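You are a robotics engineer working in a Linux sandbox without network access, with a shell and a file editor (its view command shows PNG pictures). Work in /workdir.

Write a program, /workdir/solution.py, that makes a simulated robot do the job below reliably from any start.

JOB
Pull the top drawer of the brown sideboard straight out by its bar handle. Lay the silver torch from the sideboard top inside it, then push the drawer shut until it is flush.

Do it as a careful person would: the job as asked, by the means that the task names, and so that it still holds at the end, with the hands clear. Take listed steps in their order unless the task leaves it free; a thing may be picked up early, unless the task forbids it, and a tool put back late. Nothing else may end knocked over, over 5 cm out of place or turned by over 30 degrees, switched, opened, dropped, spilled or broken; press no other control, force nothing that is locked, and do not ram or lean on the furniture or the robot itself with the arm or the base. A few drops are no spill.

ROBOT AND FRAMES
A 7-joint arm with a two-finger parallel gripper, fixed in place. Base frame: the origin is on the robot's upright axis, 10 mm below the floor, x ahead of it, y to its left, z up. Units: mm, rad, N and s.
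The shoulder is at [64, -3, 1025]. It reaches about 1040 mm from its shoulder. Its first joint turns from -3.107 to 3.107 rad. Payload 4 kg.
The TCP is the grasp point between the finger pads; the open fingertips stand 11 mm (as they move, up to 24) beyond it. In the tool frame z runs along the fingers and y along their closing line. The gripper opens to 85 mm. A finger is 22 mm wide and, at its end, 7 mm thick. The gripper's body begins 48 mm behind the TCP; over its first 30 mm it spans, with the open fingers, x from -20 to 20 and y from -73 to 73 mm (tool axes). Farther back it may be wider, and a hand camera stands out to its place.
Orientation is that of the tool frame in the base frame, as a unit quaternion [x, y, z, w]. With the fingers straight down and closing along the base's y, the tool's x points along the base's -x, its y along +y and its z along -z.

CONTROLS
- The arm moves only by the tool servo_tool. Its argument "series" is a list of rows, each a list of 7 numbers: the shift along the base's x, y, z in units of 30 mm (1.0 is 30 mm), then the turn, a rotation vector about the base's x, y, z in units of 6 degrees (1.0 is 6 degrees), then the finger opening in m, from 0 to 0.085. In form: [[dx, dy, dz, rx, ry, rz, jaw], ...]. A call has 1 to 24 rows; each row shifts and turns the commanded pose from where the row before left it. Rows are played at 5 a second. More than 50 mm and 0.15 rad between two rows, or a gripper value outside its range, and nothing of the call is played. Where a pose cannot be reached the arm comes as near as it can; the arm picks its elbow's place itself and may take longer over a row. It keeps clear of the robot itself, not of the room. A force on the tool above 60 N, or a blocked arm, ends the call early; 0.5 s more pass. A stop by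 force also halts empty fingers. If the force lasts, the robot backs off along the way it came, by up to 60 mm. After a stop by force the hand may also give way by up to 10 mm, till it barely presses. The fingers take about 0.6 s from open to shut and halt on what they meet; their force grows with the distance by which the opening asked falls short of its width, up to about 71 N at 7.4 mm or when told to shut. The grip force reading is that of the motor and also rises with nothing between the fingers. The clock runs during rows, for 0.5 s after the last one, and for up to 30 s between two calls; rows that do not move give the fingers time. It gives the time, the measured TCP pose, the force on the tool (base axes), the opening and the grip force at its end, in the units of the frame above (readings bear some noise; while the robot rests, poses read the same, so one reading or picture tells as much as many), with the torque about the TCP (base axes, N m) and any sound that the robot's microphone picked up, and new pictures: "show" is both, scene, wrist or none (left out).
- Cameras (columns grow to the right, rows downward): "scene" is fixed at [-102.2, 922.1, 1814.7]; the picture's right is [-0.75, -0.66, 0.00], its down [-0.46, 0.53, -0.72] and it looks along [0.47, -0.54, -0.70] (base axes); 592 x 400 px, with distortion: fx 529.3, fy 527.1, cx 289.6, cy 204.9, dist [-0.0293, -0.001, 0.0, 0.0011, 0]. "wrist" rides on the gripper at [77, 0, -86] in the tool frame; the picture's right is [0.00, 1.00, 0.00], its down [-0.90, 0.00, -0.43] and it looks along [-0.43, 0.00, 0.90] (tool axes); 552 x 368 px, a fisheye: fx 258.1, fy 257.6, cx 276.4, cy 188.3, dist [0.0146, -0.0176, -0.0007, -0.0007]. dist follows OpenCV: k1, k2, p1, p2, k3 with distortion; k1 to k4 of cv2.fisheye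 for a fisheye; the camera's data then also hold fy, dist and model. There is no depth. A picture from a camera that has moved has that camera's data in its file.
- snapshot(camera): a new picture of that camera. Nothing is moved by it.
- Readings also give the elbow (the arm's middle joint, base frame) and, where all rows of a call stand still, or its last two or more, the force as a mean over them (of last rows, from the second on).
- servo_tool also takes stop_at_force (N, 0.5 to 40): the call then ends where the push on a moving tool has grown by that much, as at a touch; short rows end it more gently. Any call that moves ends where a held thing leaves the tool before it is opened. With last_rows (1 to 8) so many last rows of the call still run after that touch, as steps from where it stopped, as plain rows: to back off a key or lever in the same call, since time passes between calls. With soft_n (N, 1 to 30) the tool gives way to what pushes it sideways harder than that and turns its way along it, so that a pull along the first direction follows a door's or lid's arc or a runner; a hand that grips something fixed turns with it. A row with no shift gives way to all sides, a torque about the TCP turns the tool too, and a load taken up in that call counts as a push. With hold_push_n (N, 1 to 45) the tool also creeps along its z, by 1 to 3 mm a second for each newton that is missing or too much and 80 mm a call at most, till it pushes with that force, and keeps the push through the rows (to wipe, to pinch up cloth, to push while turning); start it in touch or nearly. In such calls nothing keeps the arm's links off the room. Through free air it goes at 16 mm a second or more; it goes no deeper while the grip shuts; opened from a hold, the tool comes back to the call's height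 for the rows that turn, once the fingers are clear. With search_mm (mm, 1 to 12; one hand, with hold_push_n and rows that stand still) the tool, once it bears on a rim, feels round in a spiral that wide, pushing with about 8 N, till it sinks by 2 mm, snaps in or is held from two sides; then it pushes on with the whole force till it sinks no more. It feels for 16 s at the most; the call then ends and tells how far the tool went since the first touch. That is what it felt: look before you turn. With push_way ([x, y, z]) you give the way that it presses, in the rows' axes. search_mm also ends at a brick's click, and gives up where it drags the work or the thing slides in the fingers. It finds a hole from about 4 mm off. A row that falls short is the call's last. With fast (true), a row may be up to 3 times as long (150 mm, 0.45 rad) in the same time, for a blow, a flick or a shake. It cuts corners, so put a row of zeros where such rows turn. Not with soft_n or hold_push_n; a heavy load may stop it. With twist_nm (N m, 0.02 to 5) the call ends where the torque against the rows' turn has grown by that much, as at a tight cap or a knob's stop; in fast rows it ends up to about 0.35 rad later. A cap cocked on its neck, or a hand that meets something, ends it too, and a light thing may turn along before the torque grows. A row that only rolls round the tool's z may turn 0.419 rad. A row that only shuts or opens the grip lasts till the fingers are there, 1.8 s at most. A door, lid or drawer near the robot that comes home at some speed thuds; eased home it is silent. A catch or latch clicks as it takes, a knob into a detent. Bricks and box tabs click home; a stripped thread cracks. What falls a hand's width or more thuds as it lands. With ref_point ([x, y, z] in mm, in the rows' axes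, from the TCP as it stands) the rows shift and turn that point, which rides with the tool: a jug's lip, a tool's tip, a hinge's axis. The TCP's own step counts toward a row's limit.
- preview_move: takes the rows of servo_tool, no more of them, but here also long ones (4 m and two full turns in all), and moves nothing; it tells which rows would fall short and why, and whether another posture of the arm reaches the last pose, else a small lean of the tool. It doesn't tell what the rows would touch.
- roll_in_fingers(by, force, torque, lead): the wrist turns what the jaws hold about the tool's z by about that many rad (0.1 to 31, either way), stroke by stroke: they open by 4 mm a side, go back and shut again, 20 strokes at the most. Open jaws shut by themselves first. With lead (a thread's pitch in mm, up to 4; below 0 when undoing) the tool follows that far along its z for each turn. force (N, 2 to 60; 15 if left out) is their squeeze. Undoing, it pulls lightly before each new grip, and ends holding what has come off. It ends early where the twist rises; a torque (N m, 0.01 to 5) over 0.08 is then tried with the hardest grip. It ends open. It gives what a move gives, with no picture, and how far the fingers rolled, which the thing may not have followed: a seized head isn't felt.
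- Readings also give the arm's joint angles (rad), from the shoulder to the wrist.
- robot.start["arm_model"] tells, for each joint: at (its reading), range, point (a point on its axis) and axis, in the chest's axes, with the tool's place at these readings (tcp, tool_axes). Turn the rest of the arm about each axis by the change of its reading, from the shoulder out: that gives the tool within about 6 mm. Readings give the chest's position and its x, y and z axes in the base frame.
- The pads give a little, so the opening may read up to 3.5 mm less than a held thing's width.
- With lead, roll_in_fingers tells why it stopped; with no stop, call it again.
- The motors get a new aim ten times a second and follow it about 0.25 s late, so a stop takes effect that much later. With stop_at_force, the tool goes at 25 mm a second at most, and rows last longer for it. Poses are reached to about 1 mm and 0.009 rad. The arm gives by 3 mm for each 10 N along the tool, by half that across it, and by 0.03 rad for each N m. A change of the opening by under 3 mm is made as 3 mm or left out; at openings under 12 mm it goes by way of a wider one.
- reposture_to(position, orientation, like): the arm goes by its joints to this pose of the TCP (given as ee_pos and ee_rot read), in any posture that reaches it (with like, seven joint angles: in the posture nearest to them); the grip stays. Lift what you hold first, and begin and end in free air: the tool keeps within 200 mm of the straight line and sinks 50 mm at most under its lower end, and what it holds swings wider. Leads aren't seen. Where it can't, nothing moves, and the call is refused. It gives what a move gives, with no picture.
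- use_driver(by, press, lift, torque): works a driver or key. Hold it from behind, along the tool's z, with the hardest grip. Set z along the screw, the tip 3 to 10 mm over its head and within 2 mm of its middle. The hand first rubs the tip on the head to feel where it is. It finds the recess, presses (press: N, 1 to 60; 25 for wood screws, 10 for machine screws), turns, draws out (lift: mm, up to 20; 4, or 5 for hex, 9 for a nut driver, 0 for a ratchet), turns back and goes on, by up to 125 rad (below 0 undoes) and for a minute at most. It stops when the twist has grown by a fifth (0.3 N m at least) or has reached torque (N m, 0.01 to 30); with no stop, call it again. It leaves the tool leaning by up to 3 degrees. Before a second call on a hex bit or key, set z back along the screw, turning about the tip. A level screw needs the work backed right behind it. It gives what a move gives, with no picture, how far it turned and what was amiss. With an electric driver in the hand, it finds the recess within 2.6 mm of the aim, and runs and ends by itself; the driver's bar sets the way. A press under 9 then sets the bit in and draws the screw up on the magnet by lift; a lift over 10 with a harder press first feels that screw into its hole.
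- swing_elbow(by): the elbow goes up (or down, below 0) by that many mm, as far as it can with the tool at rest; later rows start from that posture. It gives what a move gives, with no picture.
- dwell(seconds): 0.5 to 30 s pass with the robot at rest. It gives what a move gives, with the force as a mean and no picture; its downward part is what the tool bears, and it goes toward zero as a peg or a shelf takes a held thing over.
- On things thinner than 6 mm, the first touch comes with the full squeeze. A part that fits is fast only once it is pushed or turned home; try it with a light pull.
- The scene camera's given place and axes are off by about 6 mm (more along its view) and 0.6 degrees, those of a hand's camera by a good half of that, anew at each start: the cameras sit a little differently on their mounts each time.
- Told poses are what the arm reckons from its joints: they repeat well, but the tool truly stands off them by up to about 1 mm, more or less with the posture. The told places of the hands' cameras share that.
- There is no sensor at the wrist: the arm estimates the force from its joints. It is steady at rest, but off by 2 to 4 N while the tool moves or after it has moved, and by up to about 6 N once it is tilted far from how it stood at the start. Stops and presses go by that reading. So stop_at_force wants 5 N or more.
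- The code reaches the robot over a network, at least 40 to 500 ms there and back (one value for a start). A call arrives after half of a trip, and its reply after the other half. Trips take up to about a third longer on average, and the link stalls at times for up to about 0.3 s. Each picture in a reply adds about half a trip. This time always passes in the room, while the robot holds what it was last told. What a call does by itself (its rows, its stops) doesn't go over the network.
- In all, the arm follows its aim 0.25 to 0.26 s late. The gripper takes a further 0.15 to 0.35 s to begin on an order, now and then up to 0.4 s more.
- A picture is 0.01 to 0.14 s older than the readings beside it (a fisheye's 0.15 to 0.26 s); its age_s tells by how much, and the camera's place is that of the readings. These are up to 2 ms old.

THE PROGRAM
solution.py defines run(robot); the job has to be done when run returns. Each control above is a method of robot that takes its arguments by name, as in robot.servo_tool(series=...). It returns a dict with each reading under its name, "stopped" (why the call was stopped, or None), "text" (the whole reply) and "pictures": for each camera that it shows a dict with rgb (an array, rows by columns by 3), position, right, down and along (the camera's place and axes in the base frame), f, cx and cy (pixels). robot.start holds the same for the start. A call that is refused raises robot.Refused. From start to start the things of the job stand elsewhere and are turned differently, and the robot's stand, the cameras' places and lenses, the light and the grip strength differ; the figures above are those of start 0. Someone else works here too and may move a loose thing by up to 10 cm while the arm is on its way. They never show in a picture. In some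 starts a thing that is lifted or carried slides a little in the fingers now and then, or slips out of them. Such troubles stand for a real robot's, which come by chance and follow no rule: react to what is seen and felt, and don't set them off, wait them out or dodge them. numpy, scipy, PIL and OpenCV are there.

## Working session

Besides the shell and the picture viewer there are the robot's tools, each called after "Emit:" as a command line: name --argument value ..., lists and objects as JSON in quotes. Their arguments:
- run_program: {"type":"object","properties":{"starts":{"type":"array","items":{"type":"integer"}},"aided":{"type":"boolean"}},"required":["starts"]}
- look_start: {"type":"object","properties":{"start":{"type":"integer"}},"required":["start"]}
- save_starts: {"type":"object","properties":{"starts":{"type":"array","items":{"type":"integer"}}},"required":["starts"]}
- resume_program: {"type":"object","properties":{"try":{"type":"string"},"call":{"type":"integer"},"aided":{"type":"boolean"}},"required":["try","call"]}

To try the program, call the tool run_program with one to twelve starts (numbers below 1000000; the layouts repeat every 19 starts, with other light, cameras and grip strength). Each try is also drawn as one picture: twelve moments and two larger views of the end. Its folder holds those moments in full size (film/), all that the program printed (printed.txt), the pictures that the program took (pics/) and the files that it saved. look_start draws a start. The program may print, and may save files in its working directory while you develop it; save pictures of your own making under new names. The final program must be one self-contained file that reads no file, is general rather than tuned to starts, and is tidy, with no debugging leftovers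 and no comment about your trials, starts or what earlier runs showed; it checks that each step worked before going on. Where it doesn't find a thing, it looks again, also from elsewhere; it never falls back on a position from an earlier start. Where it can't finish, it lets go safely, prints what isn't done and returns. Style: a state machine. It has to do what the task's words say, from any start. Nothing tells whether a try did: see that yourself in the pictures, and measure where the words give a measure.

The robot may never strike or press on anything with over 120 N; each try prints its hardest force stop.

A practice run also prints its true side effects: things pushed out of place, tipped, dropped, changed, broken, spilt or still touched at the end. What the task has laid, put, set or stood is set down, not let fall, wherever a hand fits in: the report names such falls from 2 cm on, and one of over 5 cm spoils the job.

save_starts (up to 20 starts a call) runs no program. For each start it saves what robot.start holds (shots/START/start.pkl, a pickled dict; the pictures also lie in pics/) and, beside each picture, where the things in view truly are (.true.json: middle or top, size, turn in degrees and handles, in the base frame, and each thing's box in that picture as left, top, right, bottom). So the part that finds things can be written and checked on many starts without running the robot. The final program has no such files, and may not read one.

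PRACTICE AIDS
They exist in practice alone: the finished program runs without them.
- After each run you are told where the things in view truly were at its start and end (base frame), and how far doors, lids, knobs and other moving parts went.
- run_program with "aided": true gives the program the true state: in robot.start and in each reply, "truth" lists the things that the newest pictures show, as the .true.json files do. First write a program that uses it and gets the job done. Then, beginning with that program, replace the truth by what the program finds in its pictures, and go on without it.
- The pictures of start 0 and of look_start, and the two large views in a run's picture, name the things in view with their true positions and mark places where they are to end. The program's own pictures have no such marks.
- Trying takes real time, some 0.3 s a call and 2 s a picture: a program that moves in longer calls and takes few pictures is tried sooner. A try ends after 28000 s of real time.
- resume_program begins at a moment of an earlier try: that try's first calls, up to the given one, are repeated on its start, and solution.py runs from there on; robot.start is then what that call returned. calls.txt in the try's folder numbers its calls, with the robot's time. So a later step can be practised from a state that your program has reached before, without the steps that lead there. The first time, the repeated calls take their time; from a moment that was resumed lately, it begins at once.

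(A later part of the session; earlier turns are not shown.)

View /workdir/pics/all_a.png

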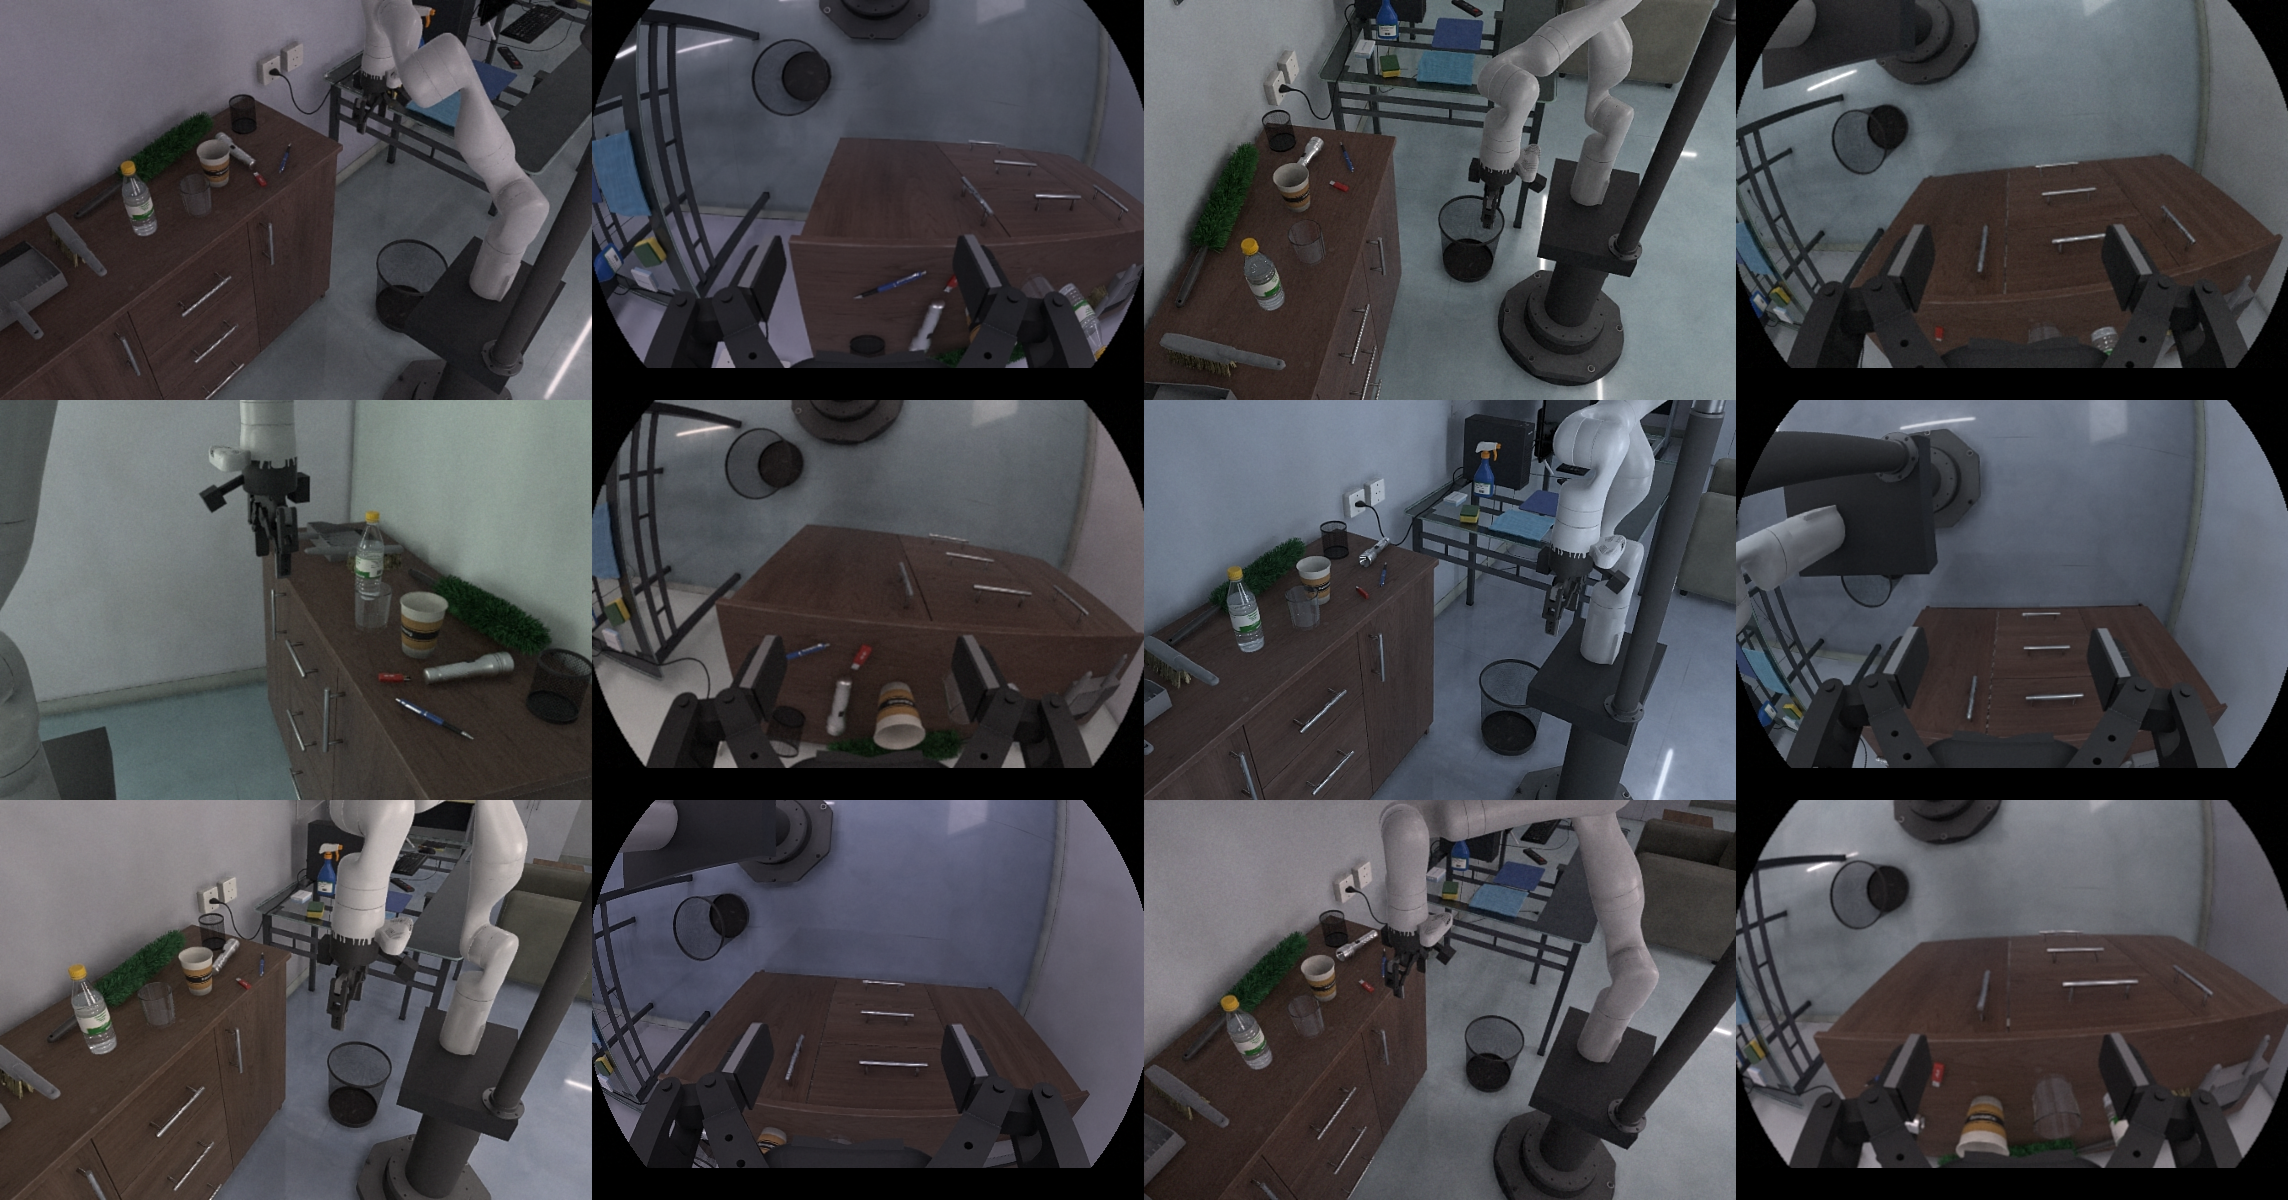

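View /workdir/pics/all_b.png

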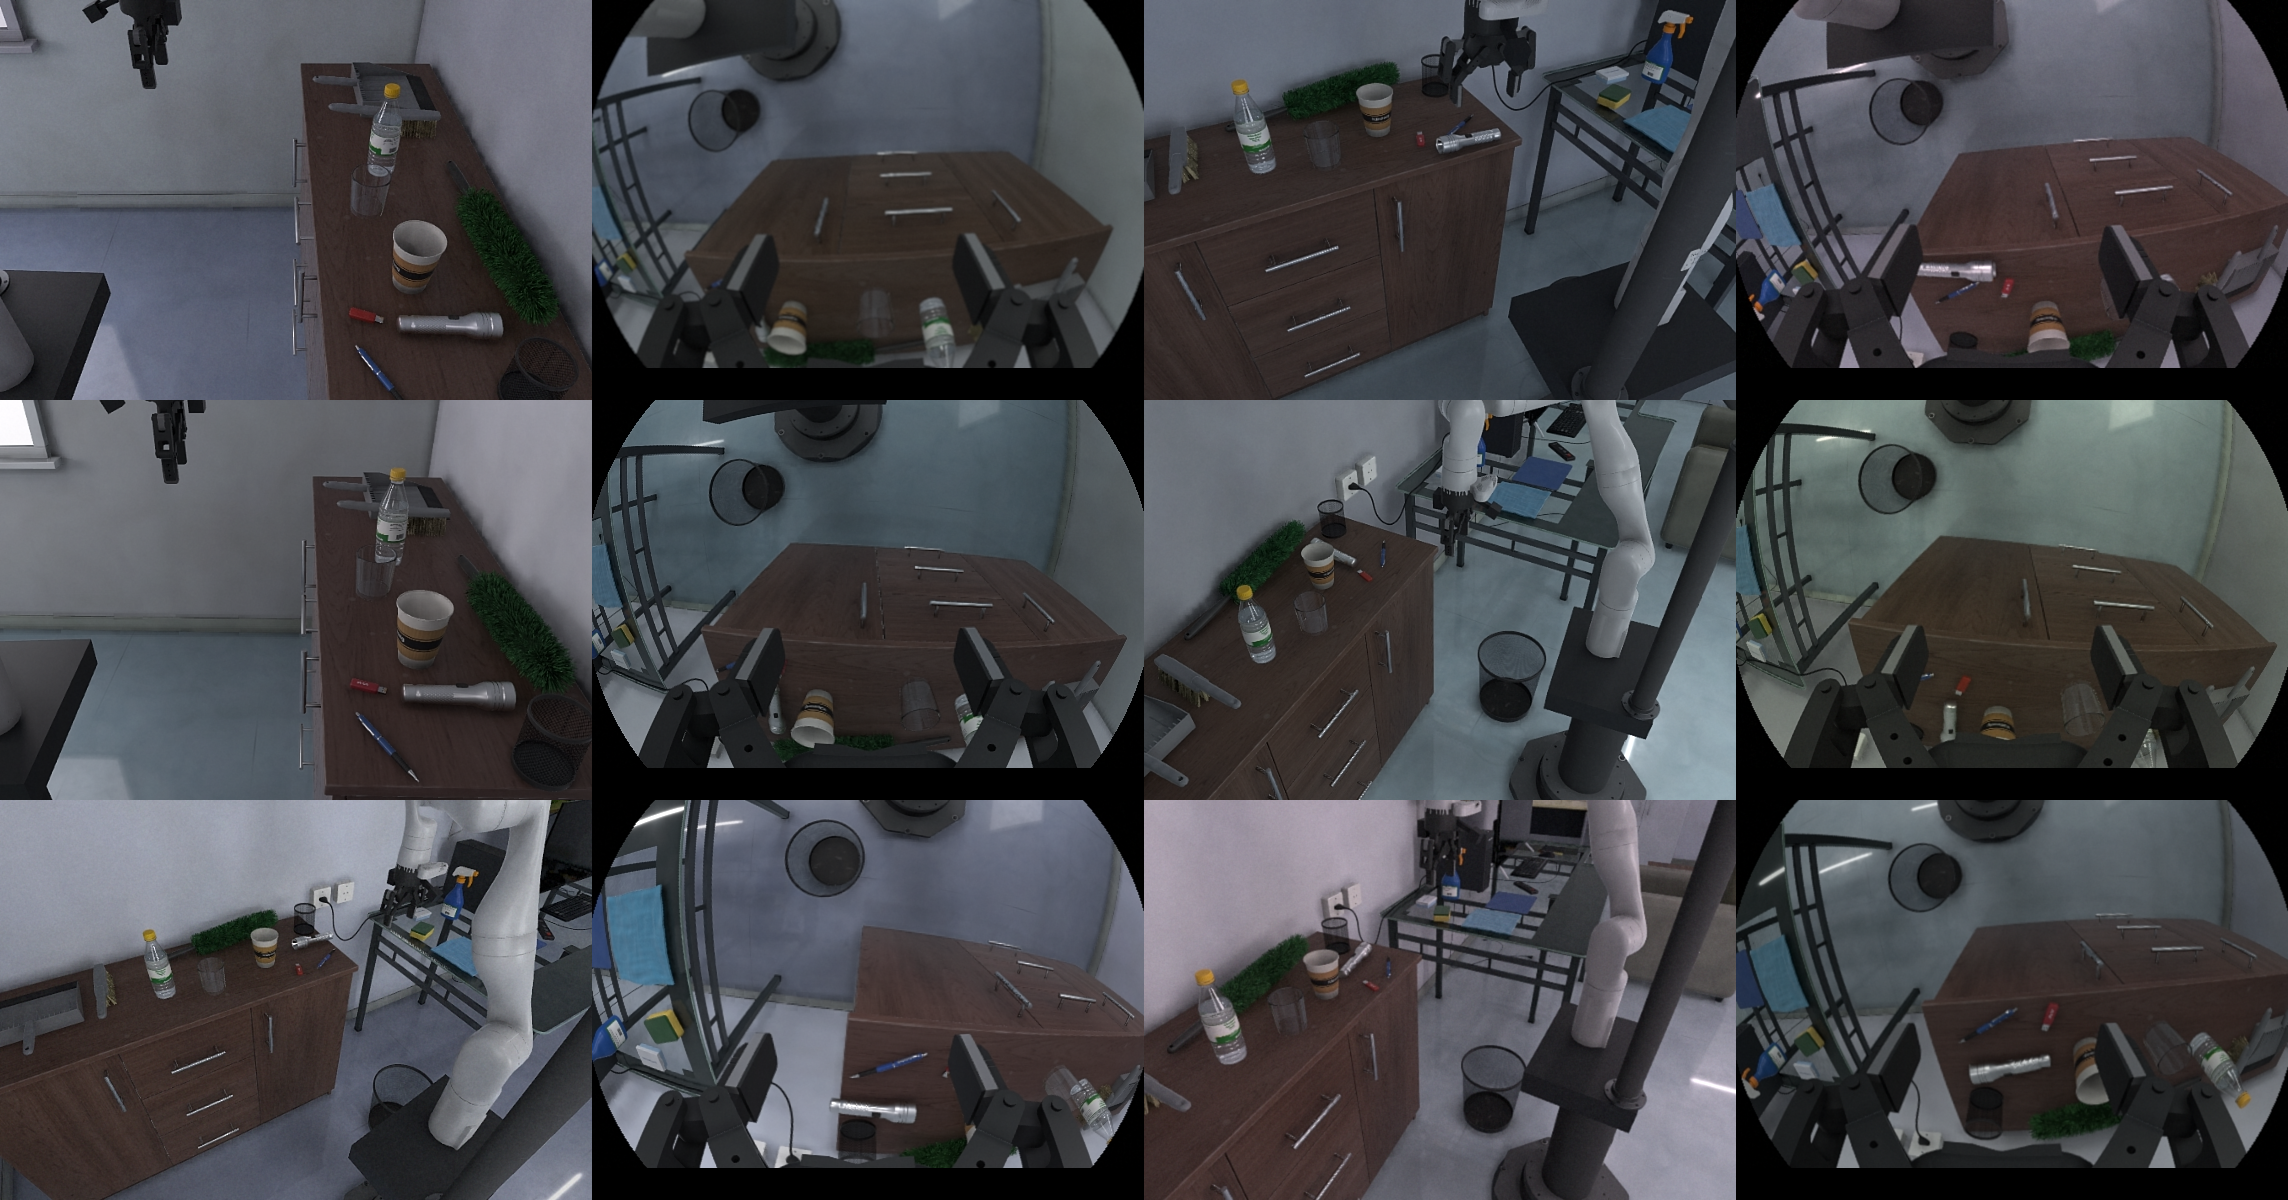

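View /workdir/pics/all_c.png

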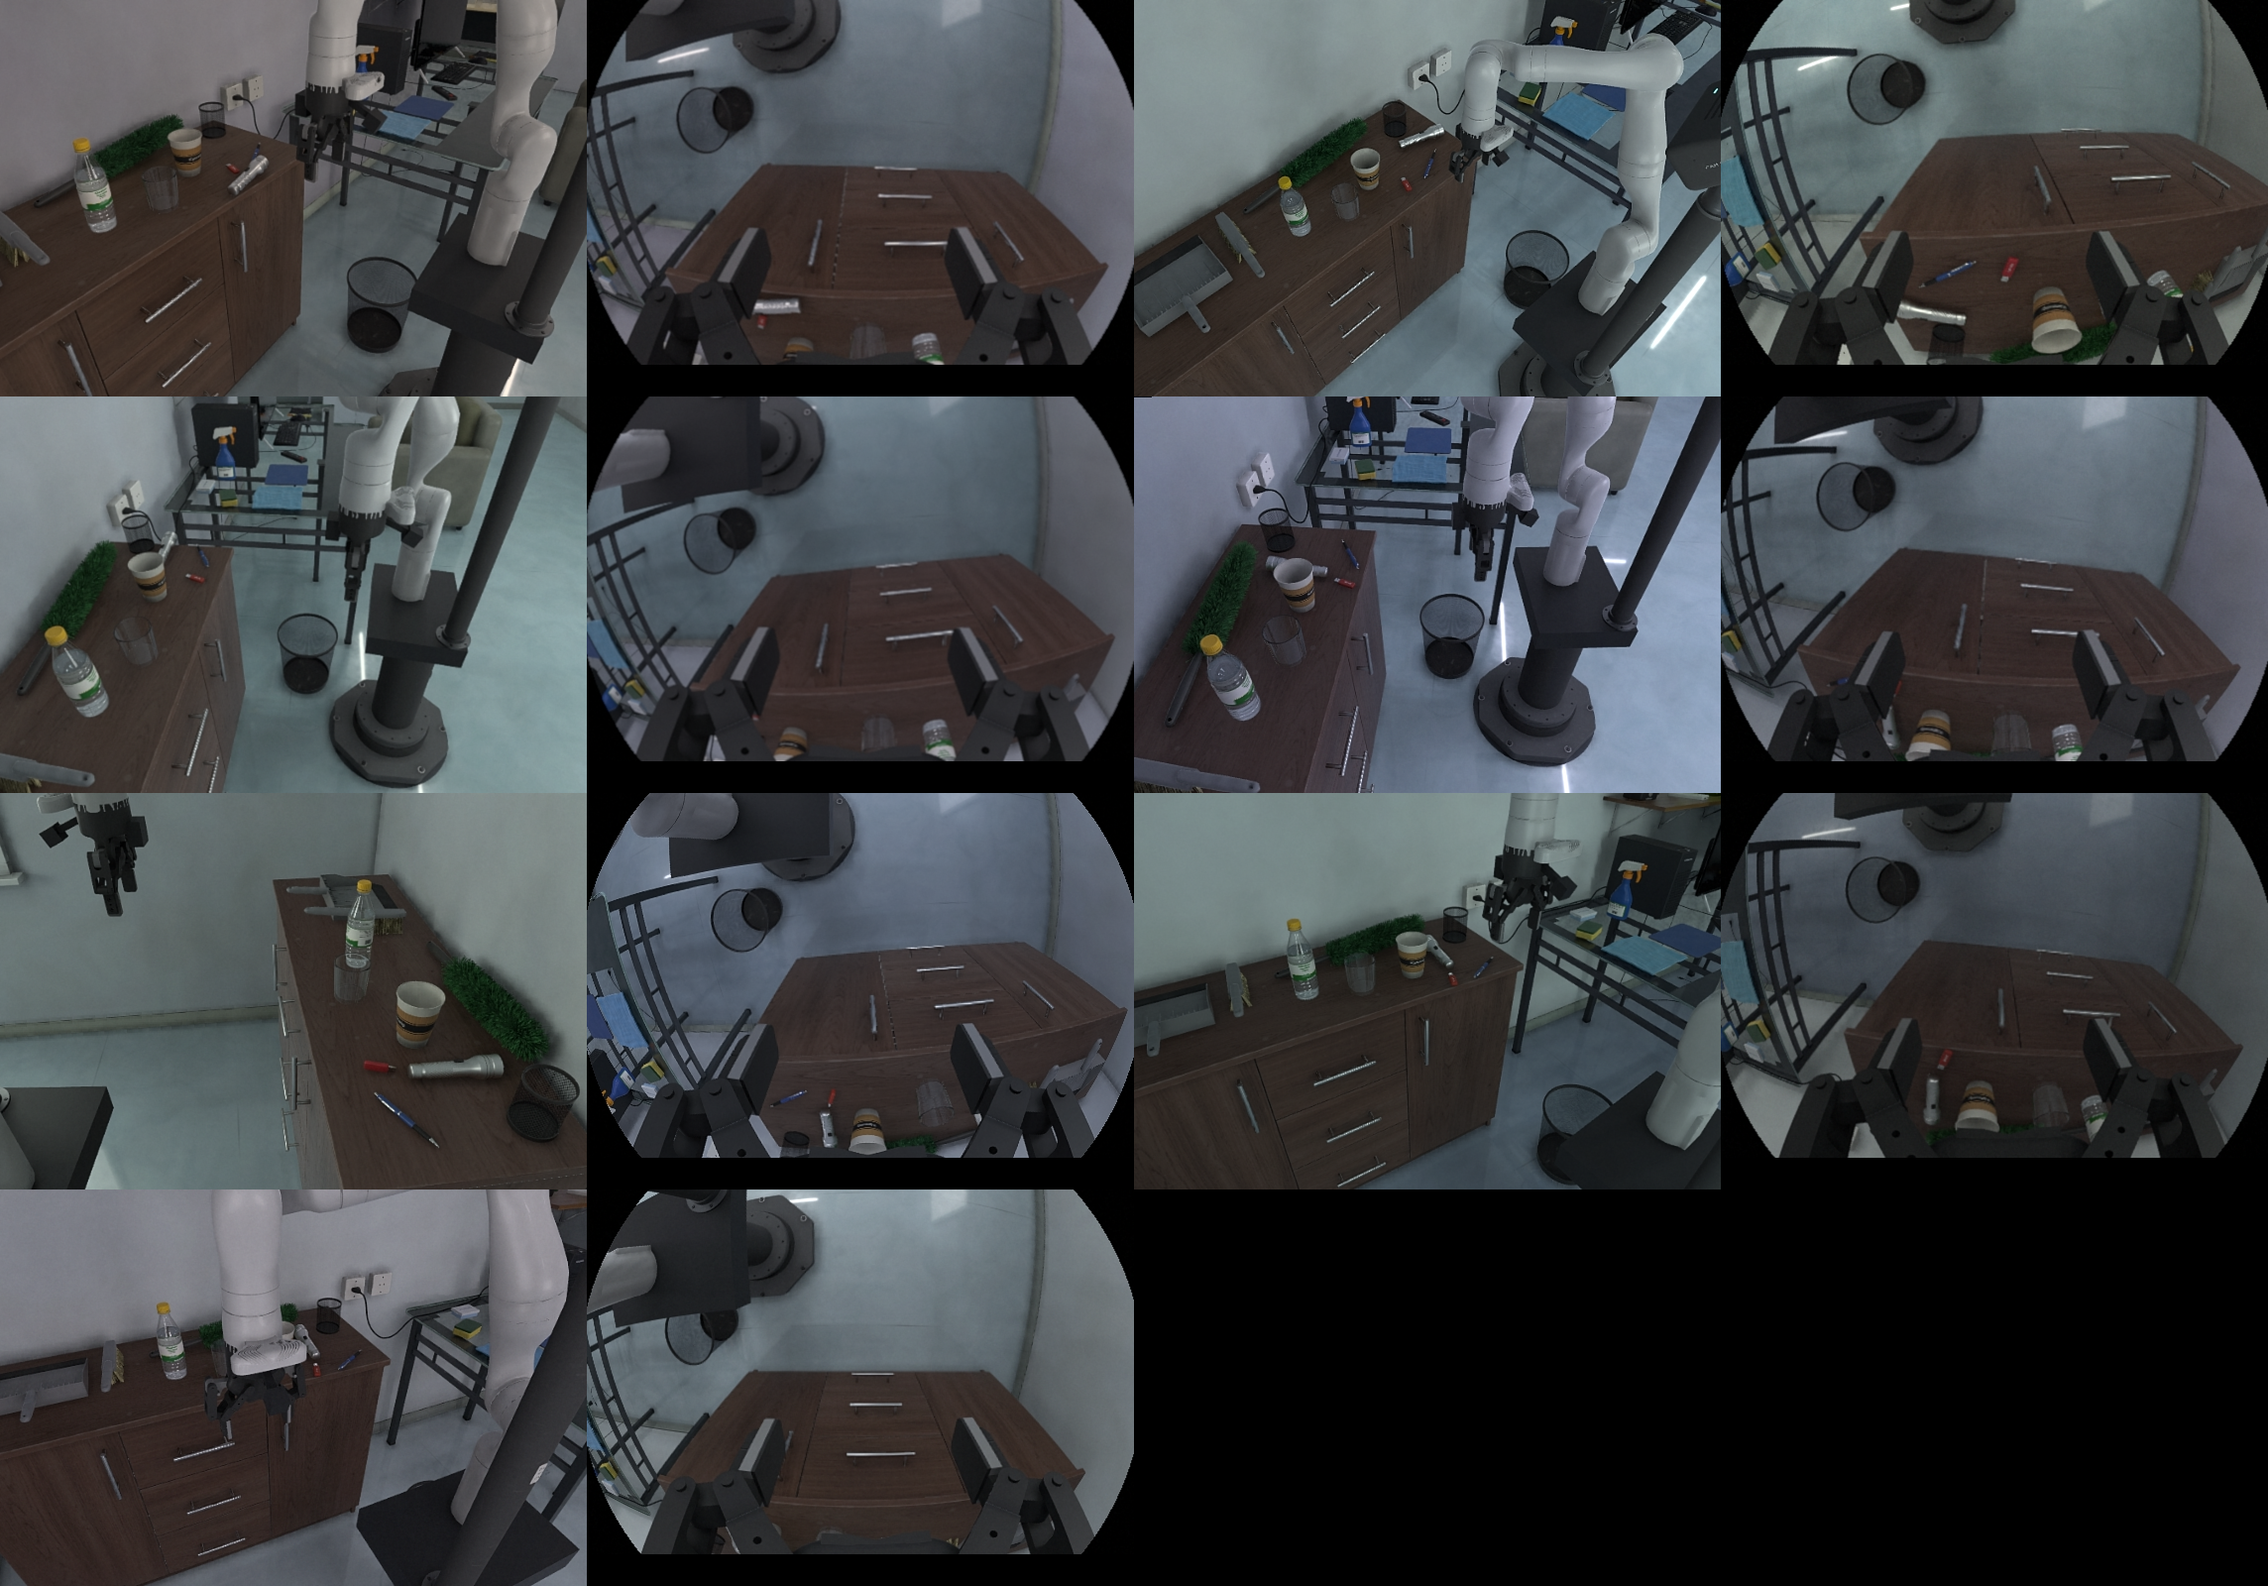

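```bash
mkdir -p /workdir/dev; cd /workdir/dev; cat > common.py <<'E'
import pickle,json,numpy as np,cv2
from scipy.spatial.transform import Rotation as Rot
def load(s):
    return pickle.load(open(f'/workdir/shots/{s}/start.pkl','rb'))
def truth(s):
    o={}
    for c in ('scene','wrist'):
        for t in json.load(open(f'/workdir/shots/{s}/pics/000_{c}.true.json'))['things']: o[t['name']]=t
    return o
class Cam:
    def __init__(s,p):
        s.rgb=p.get('rgb');s.pos=np.array(p['position'],float)
        s.R=np.array([p['right'],p['down'],p['along']],float)
        s.K=np.array([[p['f'],0,p['cx']],[0,p.get('fy',p['f']),p['cy']],[0,0,1.]]);s.D=np.array(p['dist'],float);s.fish=p['model']=='fisheye'
    def project(s,P):
        P=np.asarray(P,float);c=(P-s.pos)@s.R.T
        if s.fish:
            r=np.hypot(c[...,0],c[...,1]);t=np.arctan2(r,c[...,2]);k=s.D
            td=t*(1+k[0]*t**2+k[1]*t**4+k[2]*t**6+k[3]*t**8);x=c[...,0]*td/np.maximum(r,1e-9);y=c[...,1]*td/np.maximum(r,1e-9)
        else:
            a=c[...,0]/c[...,2];b=c[...,1]/c[...,2];r2=a*a+b*b;k=s.D;g=1+k[0]*r2+k[1]*r2**2+k[4]*r2**3
            x=a*g+2*k[2]*a*b+k[3]*(r2+2*a*a);y=b*g+k[2]*(r2+2*b*b)+2*k[3]*a*b
        return np.stack([s.K[0,0]*x+s.K[0,2],s.K[1,1]*y+s.K[1,2]],-1)
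    def rays(s,uv):
        uv=np.asarray(uv,float).reshape(-1,1,2)
        n=(cv2.fisheye.undistortPoints(uv,s.K,s.D) if s.fish else cv2.undistortPoints(uv,s.K,s.D)).reshape(-1,2)
        d=np.c_[n,np.ones(len(n))]@s.R
        return d/np.linalg.norm(d,axis=1,keepdims=True)
    def on_plane(s,uv,p,n):
        d=s.rays(uv);return s.pos+d*(((np.array(p)-s.pos)@n)/(d@n))[:,None]
def loadpic(path):
    p=json.load(open(path[:-4]+'.json'));p['rgb']=cv2.imread(path)[...,::-1].copy();return p
M=load(0)['arm_model'];CH=np.array([0,0,1024.9])
def fk(q,all_=False):
    R=np.eye(3);t=np.zeros(3);pts=[];ax=[]
    for i in range(7):
        p=R@np.array(M['point'][i])+t;a=R@np.array(M['axis'][i]);pts.append(p+CH);ax.append(a)
        Q=Rot.from_rotvec(a*(q[i]-M['at'][i])).as_matrix();R=Q@R;t=Q@(t-p)+p
    pos=R@np.array(M['tcp'])+t+CH;O=R@np.array(M['tool_axes']).T
    return (pos,O,np.array(pts),np.array(ax)) if all_ else (pos,O)
E
cat > t1.py <<'E'
from common import *
for s in (1,5,10):
    d=load(s);print(fk(d['joint angles'])[0],d['ee_pos'])
# rectified views of the top and of the front in the sideboard frame
rows=[]
for s in (0,7,17,18):
    d=load(s);T=truth(s)['top sideboard drawer'];h=np.array(T['handles'][0]);c=np.array(T['centre'])
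    u=(c-h);u[2]=0;u/=np.linalg.norm(u);v=np.cross([0,0,1],u)
    cam=Cam(d['pictures']['scene'])
    Y,X=np.meshgrid(np.arange(800,-800,-1.5),np.arange(500,-100,-1.5))
    P=h+X[...,None]*u+Y[...,None]*v+np.array([0,0,140.])
    uv=cam.project(P).astype(np.float32);im=cv2.remap(cam.rgb,uv[...,0],uv[...,1],cv2.INTER_CUBIC)
    im=np.clip(im*1.6,0,255).astype(np.uint8)
    for y in range(-700,800,100): cv2.putText(im,str(y),(int((800-y)/1.5),395),0,0.35,(255,255,0));cv2.line(im,(int((800-y)/1.5),380),(int((800-y)/1.5),400),(255,255,0))
    for x in range(0,500,100): cv2.putText(im,str(x),(0,int((500-x)/1.5)),0,0.35,(255,255,0));cv2.line(im,(0,int((500-x)/1.5)),(40,int((500-x)/1.5)),(255,255,0))
    Y,Z=np.meshgrid(np.arange(800,-800,-1.5),np.arange(200,-400,-1.5))
    P=h+32*u+Y[...,None]*v+Z[...,None]*np.array([0,0,1.])
    uv=cam.project(P).astype(np.float32);im2=cv2.remap(cam.rgb,uv[...,0],uv[...,1],cv2.INTER_CUBIC)
    im2=np.clip(im2*1.9,0,255).astype(np.uint8)
    for z in range(-300,200,100): cv2.putText(im2,str(z),(0,int((200-z)/1.5)),0,0.35,(255,255,0));cv2.line(im2,(0,int((200-z)/1.5)),(40,int((200-z)/1.5)),(255,255,0))
    for y in range(-700,800,100): cv2.putText(im2,str(y),(int((800-y)/1.5),395),0,0.35,(255,255,0));cv2.line(im2,(int((800-y)/1.5),380),(int((800-y)/1.5),400),(255,255,0))
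    rows.append(np.hstack([im,im2]))
cv2.imwrite('/workdir/pics/rect.png',np.vstack(rows[:3])[...,::-1])
E
python3 t1.py
```

```text
[ 285.15946558  384.10308296 1027.41843329] [284.5, 383.9, 1026.8]
[ 466.31187098  278.52553048 1037.69166605] [466.3, 278.3, 1037.1]
[ 466.6469617  -189.31023945 1056.84942598] [467.1, -189.4, 1057.1]
```

View /workdir/pics/rect.png

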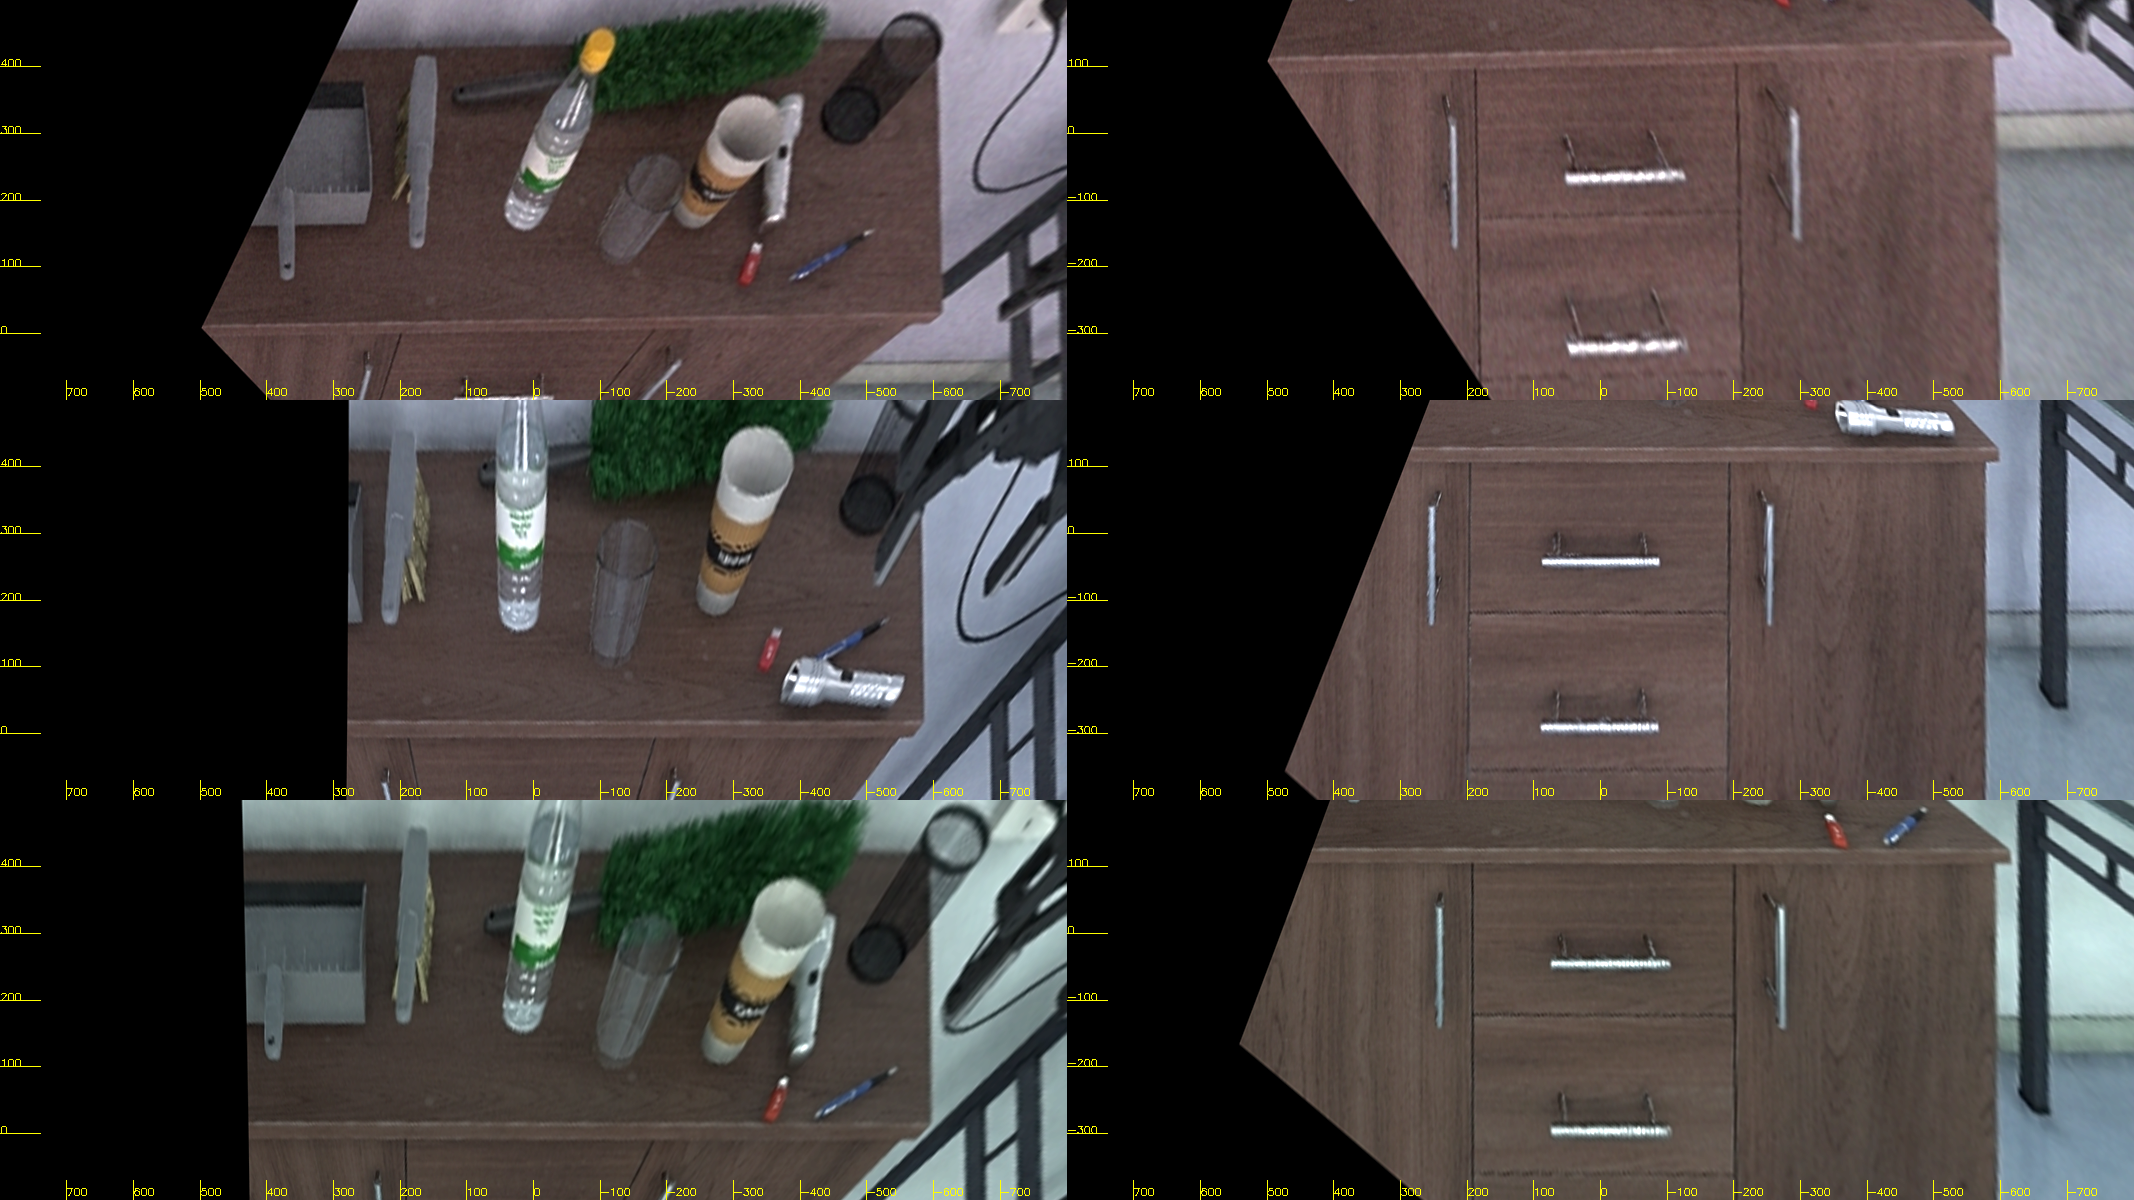

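```bash
cd /workdir/dev; cat > ik.py <<'E'
from common import *
LO=np.array(M['range'])[:,0];HI=np.array(M['range'])[:,1]
def ik(p,O,q,it=60,null=0.0):
    q=np.array(q,float)
    for _ in range(it):
        a,b,pts,ax=fk(q,True)
        e=np.r_[(p-a)/300,Rot.from_matrix(O@b.T).as_rotvec()]
        if np.linalg.norm(e)<1e-4: break
        J=np.vstack([np.cross(ax,a-pts).T/300,ax.T])
        m=np.minimum(q-LO,HI-q);w=np.clip(m/0.3,0.05,1)
        Jw=J*w
        dq=w*(Jw.T@np.linalg.solve(Jw@Jw.T+1e-3*np.eye(6),e))
        dq*=min(1,0.2/np.abs(dq).max())
        q=np.clip(q+dq,LO,HI)
    return q,np.linalg.norm(e)
def frame(s):
    T=truth(s)['top sideboard drawer'];h=np.array(T['handles'][0]);c=np.array(T['centre'])
    u=(c-h);u[2]=0;u/=np.linalg.norm(u);return h,u,np.cross([0,0,1],u)
def tool(z,x):
    z=np.array(z,float);z/=np.linalg.norm(z);x=np.array(x,float);x-=z*(x@z);x/=np.linalg.norm(x);return np.c_[x,np.cross(z,x),z]
def path(q,p1,O1,n=20):
    p0,O0=fk(q);rv=Rot.from_matrix(O1@O0.T).as_rotvec();worst=0;qs=[]
    for t in np.linspace(0,1,n+1)[1:]:
        q,e=ik(p0+(p1-p0)*t,Rot.from_rotvec(rv*t).as_matrix()@O0,q);worst=max(worst,e);qs.append(q)
    return q,worst,np.array(qs)
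if __name__=='__main__':
  np.set_printoptions(precision=2,suppress=True,linewidth=200)
  for s in (0,7,10,17,14):
    h,u,v=frame(s);print('start',s,h)
    for side in (1,-1):
      for tilt in (0,20,35):
        t=np.radians(tilt);O=tool(u*np.cos(t)-np.array([0,0,1])*np.sin(t),side*v)
        rng=np.random.default_rng(0);best=None
        for k in range(12):
            q0=np.array([1.3,0.8,0,1.5,0,0,0])+rng.normal(size=7)*[.5,.3,.6,.3,1.5,1,1.5]
            q,e=ik(h,O,np.clip(q0,LO,HI))
            if e>1e-3: continue
            q2,w,qs=path(q,h-290*u,O,8)
            m=np.minimum(qs-LO,HI-qs).min();m=min(m,np.minimum(q-LO,HI-q).min())
            if w<1e-3 and(best is None or m>best[0]): best=(m,q,q2)
        print('  ',side,tilt,*(best and (round(best[0],2),best[1],best[2],fk(best[1],True)[2][3].round(),fk(best[2],True)[2][3].round()) or ()))
E
time python3 ik.py
```

```text
start 0 [620. 446. 670.]
   1 0 0.46 [ 1.28  1.74  0.39  1.1   1.66  1.15 -1.34] [ 1.73  1.68  0.12  1.31  1.35  1.49 -1.39] [186. 395. 952.] [  0. 414. 979.]
   1 20 0.71 [ 1.23  1.49  0.34  1.32  1.69  0.82 -1.28] [ 1.68  1.42  0.1   1.56  1.37  1.16 -1.38] [ 206.  393. 1058.] [  21.  415. 1086.]
   1 35 0.85 [ 1.13  1.33  0.28  1.36  1.58  0.58 -1.03] [ 1.6   1.26  0.1   1.68  1.36  0.89 -1.3 ] [ 239.  368. 1122.] [  53.  400. 1154.]
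   -1 0 0.46 [ 1.29  1.74  0.41  1.11 -1.5  -1.14 -1.34] [ 1.74  1.68  0.13  1.31 -1.81 -1.48 -1.39] [182. 396. 950.] [ -5. 413. 979.]
   -1 20 0.72 [ 1.18  1.47  0.26  1.32 -1.39 -0.88 -1.27] [ 1.62  1.42  0.02  1.56 -1.72 -1.22 -1.4 ] [ 224.  386. 1064.] [  43.  416. 1086.]
   -1 35 0.86 [ 0.95  1.32 -0.05  1.35  1.79  0.82  2.15] [ 1.38  1.28 -0.23  1.67  1.57  1.17  1.81] [ 303.  328. 1128.] [ 143.  394. 1147.]
start 7 [471. 583. 667.]
   1 0 0.42 [ 1.53  1.78  0.34  0.9  -1.66 -1.24  2.02] [ 1.97  1.75  0.12  0.94 -1.9  -1.6   2.03] [ 81. 411. 937.] [-94. 384. 949.]
   1 20 0.69 [ 1.46  1.51  0.21  1.16  1.51  0.97 -1.06] [ 1.88  1.49  0.01  1.23  1.24  1.33 -1.14] [ 112.  417. 1048.] [ -63.  401. 1060.]
   1 35 0.83 [ 1.35  1.36  0.12  1.22  1.41  0.79 -0.85] [ 1.79  1.32 -0.04  1.38  1.2   1.1  -1.08] [ 155.  401. 1110.] [ -23.  399. 1129.]
   -1 0 0.38 [ 1.64  1.82  0.59  0.91 -1.92 -1.1  -1.09] [ 2.08  1.77  0.36  0.95 -2.15 -1.47 -1.04] [ 39. 406. 918.] [-135.  363.  939.]
   -1 20 0.69 [ 1.44  1.51  0.18  1.16 -1.6  -0.99 -1.07] [ 1.86  1.49 -0.03  1.23 -1.87 -1.35 -1.15] [ 119.  416. 1049.] [ -56.  403. 1060.]
   -1 35 0.83 [ 1.4   1.37  0.21  1.22 -1.81 -0.73 -0.84] [ 1.84  1.32  0.05  1.38 -2.01 -1.04 -1.06] [ 137.  405. 1108.] [ -43.  394. 1129.]
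start 10 [648. 381. 668.]
   1 0 0.46 [ 1.21  1.74  0.41  1.17  1.66  1.15 -1.4 ] [ 1.66  1.68  0.11  1.35  1.33  1.49 -1.43] [212. 386. 953.] [ 28. 417. 979.]
   1 20 0.72 [ 1.14  1.48  0.32  1.39  1.75  0.84 -1.35] [ 1.59  1.42  0.06  1.6   1.39  1.18 -1.44] [ 242.  378. 1063.] [  59.  416. 1086.]
   1 35 0.8 [ 1.08  1.33  0.33  1.43  1.63  0.55 -1.13] [ 1.55  1.26  0.12  1.73  1.37  0.87 -1.35] [ 260.  357. 1123.] [  76.  400. 1155.]
   -1 0 0.46 [ 1.21  1.74  0.4   1.17 -1.48 -1.15 -1.4 ] [ 1.66  1.68  0.11  1.35 -1.81 -1.49 -1.44] [213. 385. 953.] [ 29. 417. 979.]
   -1 20 0.73 [ 1.11  1.47  0.28  1.39 -1.36 -0.88 -1.34] [ 1.56  1.42  0.02  1.6  -1.72 -1.22 -1.45] [ 251.  373. 1066.] [  70.  416. 1086.]
   -1 35 0.8 [ 1.14  1.35  0.45  1.43 -1.58 -0.45 -1.14] [ 1.62  1.27  0.24  1.73 -1.86 -0.77 -1.32] [ 236.  372. 1113.] [  44.  402. 1150.]
start 17 [652. 445. 666.]
   1 0 0.43 [ 1.18  1.77  0.33  0.93 -1.49 -1.19  1.95] [ 1.63  1.71  0.08  1.15 -1.75 -1.54  1.86] [222. 379. 939.] [ 43. 416. 968.]
   1 20 0.69 [ 1.12  1.51  0.23  1.17  1.65  0.89 -1.12] [ 1.56  1.45  0.02  1.41  1.39  1.24 -1.28] [ 248.  376. 1048.] [  72.  418. 1075.]
   1 35 0.82 [ 1.06  1.38  0.24  1.21  1.43  0.63 -0.85] [ 1.53  1.29  0.11  1.54  1.28  0.91 -1.16] [ 265.  358. 1105.] [  81.  404. 1142.]
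   -1 0 0.41 [ 1.12  1.76  0.2   0.93 -1.36 -1.27 -1.18] [ 1.55  1.71 -0.05  1.15 -1.63 -1.64 -1.29] [245. 369. 945.] [ 74. 417. 967.]
   -1 20 0.69 [ 1.12  1.51  0.24  1.17 -1.5  -0.89 -1.12] [ 1.56  1.45  0.03  1.42 -1.76 -1.23 -1.28] [ 246.  377. 1047.] [  69.  418. 1074.]
   -1 35 0.81 [ 1.11  1.39  0.32  1.22 -1.78 -0.58 -0.84] [ 1.59  1.29  0.2   1.54 -1.94 -0.84 -1.13] [ 251.  367. 1101.] [  58.  405. 1139.]
start 14 [520. 548. 655.]
   1 0 0.42 [ 1.4   1.77  0.25  0.99 -1.44 -1.26  1.9 ] [ 1.84  1.73 -0.01  1.14 -1.72 -1.62  1.84] [134. 405. 940.] [-46. 402. 958.]
   1 20 0.68 [ 1.4   1.52  0.27  1.23  1.63  0.89 -1.19] [ 1.83  1.47  0.04  1.41  1.33  1.23 -1.3 ] [ 139.  413. 1043.] [ -43.  406. 1065.]
   1 35 0.83 [ 1.3   1.37  0.2   1.29  1.52  0.67 -0.97] [ 1.75  1.31  0.03  1.55  1.31  0.98 -1.22] [ 178.  396. 1107.] [  -7.  401. 1134.]
   -1 0 0.4 [ 1.49  1.8   0.44  0.99 -1.63 -1.14 -1.24] [ 1.94  1.73  0.18  1.14 -1.9  -1.48 -1.27] [ 98. 408. 928.] [-87. 388. 955.]
   -1 20 0.68 [ 1.36  1.52  0.2   1.23 -1.46 -0.94 -1.19] [ 1.79  1.48 -0.03  1.41 -1.76 -1.29 -1.31] [ 155.  409. 1047.] [ -25.  410. 1065.]
   -1 35 0.83 [1.19 1.37 0.01 1.28 1.66 0.81 2.18] [ 1.63  1.32 -0.16  1.54  1.45  1.13  1.88] [ 217.  381. 1110.] [  42.  407. 1130.]
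real	0m5.044s
user	0m5.198s
sys	0m0.044s
```

```bash
cd /workdir; cat > solution.py <<'E'
import numpy as np
from scipy.spatial.transform import Rotation as Rot
UP=np.array([0,0,1.])
def tool(z,x):
    z=np.array(z,float);z/=np.linalg.norm(z);x=np.array(x,float);x-=z*(x@z);x/=np.linalg.norm(x);return np.c_[x,np.cross(z,x),z]
def down(phi): return tool(-UP,[np.cos(phi),np.sin(phi),0])
class Arm:
    def __init__(s,robot):
        s.robot=robot;s.r=robot.start;s.jaw=85.
    @property
    def pos(s): return np.array(s.r['ee_pos'])
    @property
    def rot(s): return Rot.from_quat(s.r['ee_rot']).as_matrix()
    def log(s,tag):
        r=s.r;print(tag,r['time_s'],r['ee_pos'],r['ee_rot'],'F',r['ft_force'],'T',r['torque'],r['finger_gap'],r['grip_force'],r['joint angles'],r['stopped'])
    def move(s,p,O=None,step=40,turn=0.13,jaw=None,tag='',show=None,**kw):
        if jaw is not None: s.jaw=jaw
        d=np.array(p)-s.pos;rv=np.zeros(3) if O is None else Rot.from_matrix(O@s.rot.T).as_rotvec()
        n=int(max(1,np.ceil(np.linalg.norm(d)/step),np.ceil(np.linalg.norm(rv)/turn)))
        rows=[[*(d/n/30),*(np.degrees(rv)/n/6),s.jaw/1000] for _ in range(n)]
        for i in range(0,n,24):
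            k=dict(kw)
            if show and i+24>=n: k['show']=show
            s.r=s.robot.servo_tool(series=[[float(a) for a in r] for r in rows[i:i+24]],**k)
            if s.r['stopped']: break
        s.log(tag);print('    err',(s.pos-p).round(1), '' if O is None else np.degrees(Rot.from_matrix(O@s.rot.T).magnitude()).round(2))
        return s.r
    def grip(s,jaw,show=None):
        s.jaw=jaw;s.r=s.robot.servo_tool(series=[[0,0,0,0,0,0,jaw/1000]],**({'show':show} if show else {}));s.log('grip');return s.r
    def snap(s,c='wrist'):
        return s.robot.snapshot(camera=c)
def run(robot):
    a=Arm(robot)
    T={t['name']:t for t in robot.start['truth']}
    D=T['top sideboard drawer'];h=np.array(D['handles'][0]);u=np.array(D['centre'])-h;u[2]=0;u/=np.linalg.norm(u);v=np.cross(UP,u)
    q=robot.start['joint angles']
    p=np.array([300,400,1050.])
    a.move([min(a.pos[0],380),a.pos[1],1100],tag='up')
    a.r=robot.reposture_to(position=list(p),orientation=list(Rot.from_matrix(down(np.pi)).as_quat()),like=[1.0,0.3,0,1.5,0,1.3,2.1]);a.log('rep');print(a.r['text'])
    r=a.snap();print(r.keys(),r['text'])
    t=np.radians(15);z=u*np.cos(t)-UP*np.sin(t);O=tool(z,-v)
    a.move(h-250*u+200*UP,tool(u-UP,-v),tag='look1',show='both')
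    a.move(h-200*z,O,tag='look2',show='both')
    a.move(h-70*z,O,tag='pre',jaw=45,show='both')
    a.move(h-3*z,O,tag='in',step=10,stop_at_force=10,show='both')
    print(a.r['text'])
    a.grip(0,show='both');print(a.r['text'])
    for i in range(3):
        a.move(a.pos-90*u,step=15,tag='pull',soft_n=8,show='both');print(a.r['text'])
    a.grip(45)
    a.move(a.pos-60*z,tag='back',show='both')
    a.move(a.pos+300*UP,tag='up',jaw=85)
    a.move(h-100*u+300*UP,tool(-UP,-v),tag='over',show='both')
    a.move(h-100*u+150*UP,tool(-UP,-v),tag='over',show='both')
    a.move(h-100*u+330*UP,tool(-UP,-v),tag='over')
    tc=np.array(T['torch']['centre'])
    a.move(h+120*u-400*v+380*UP,tool(-UP,-v),tag='top',show='both')
    a.move(h+200*u-400*v+330*UP,tool(-UP,-v),tag='top',show='both')
    a.move(h+200*u-400*v+330*UP,tool(-UP,-u),tag='top',show='both')
E
```

```text
(no output)
```

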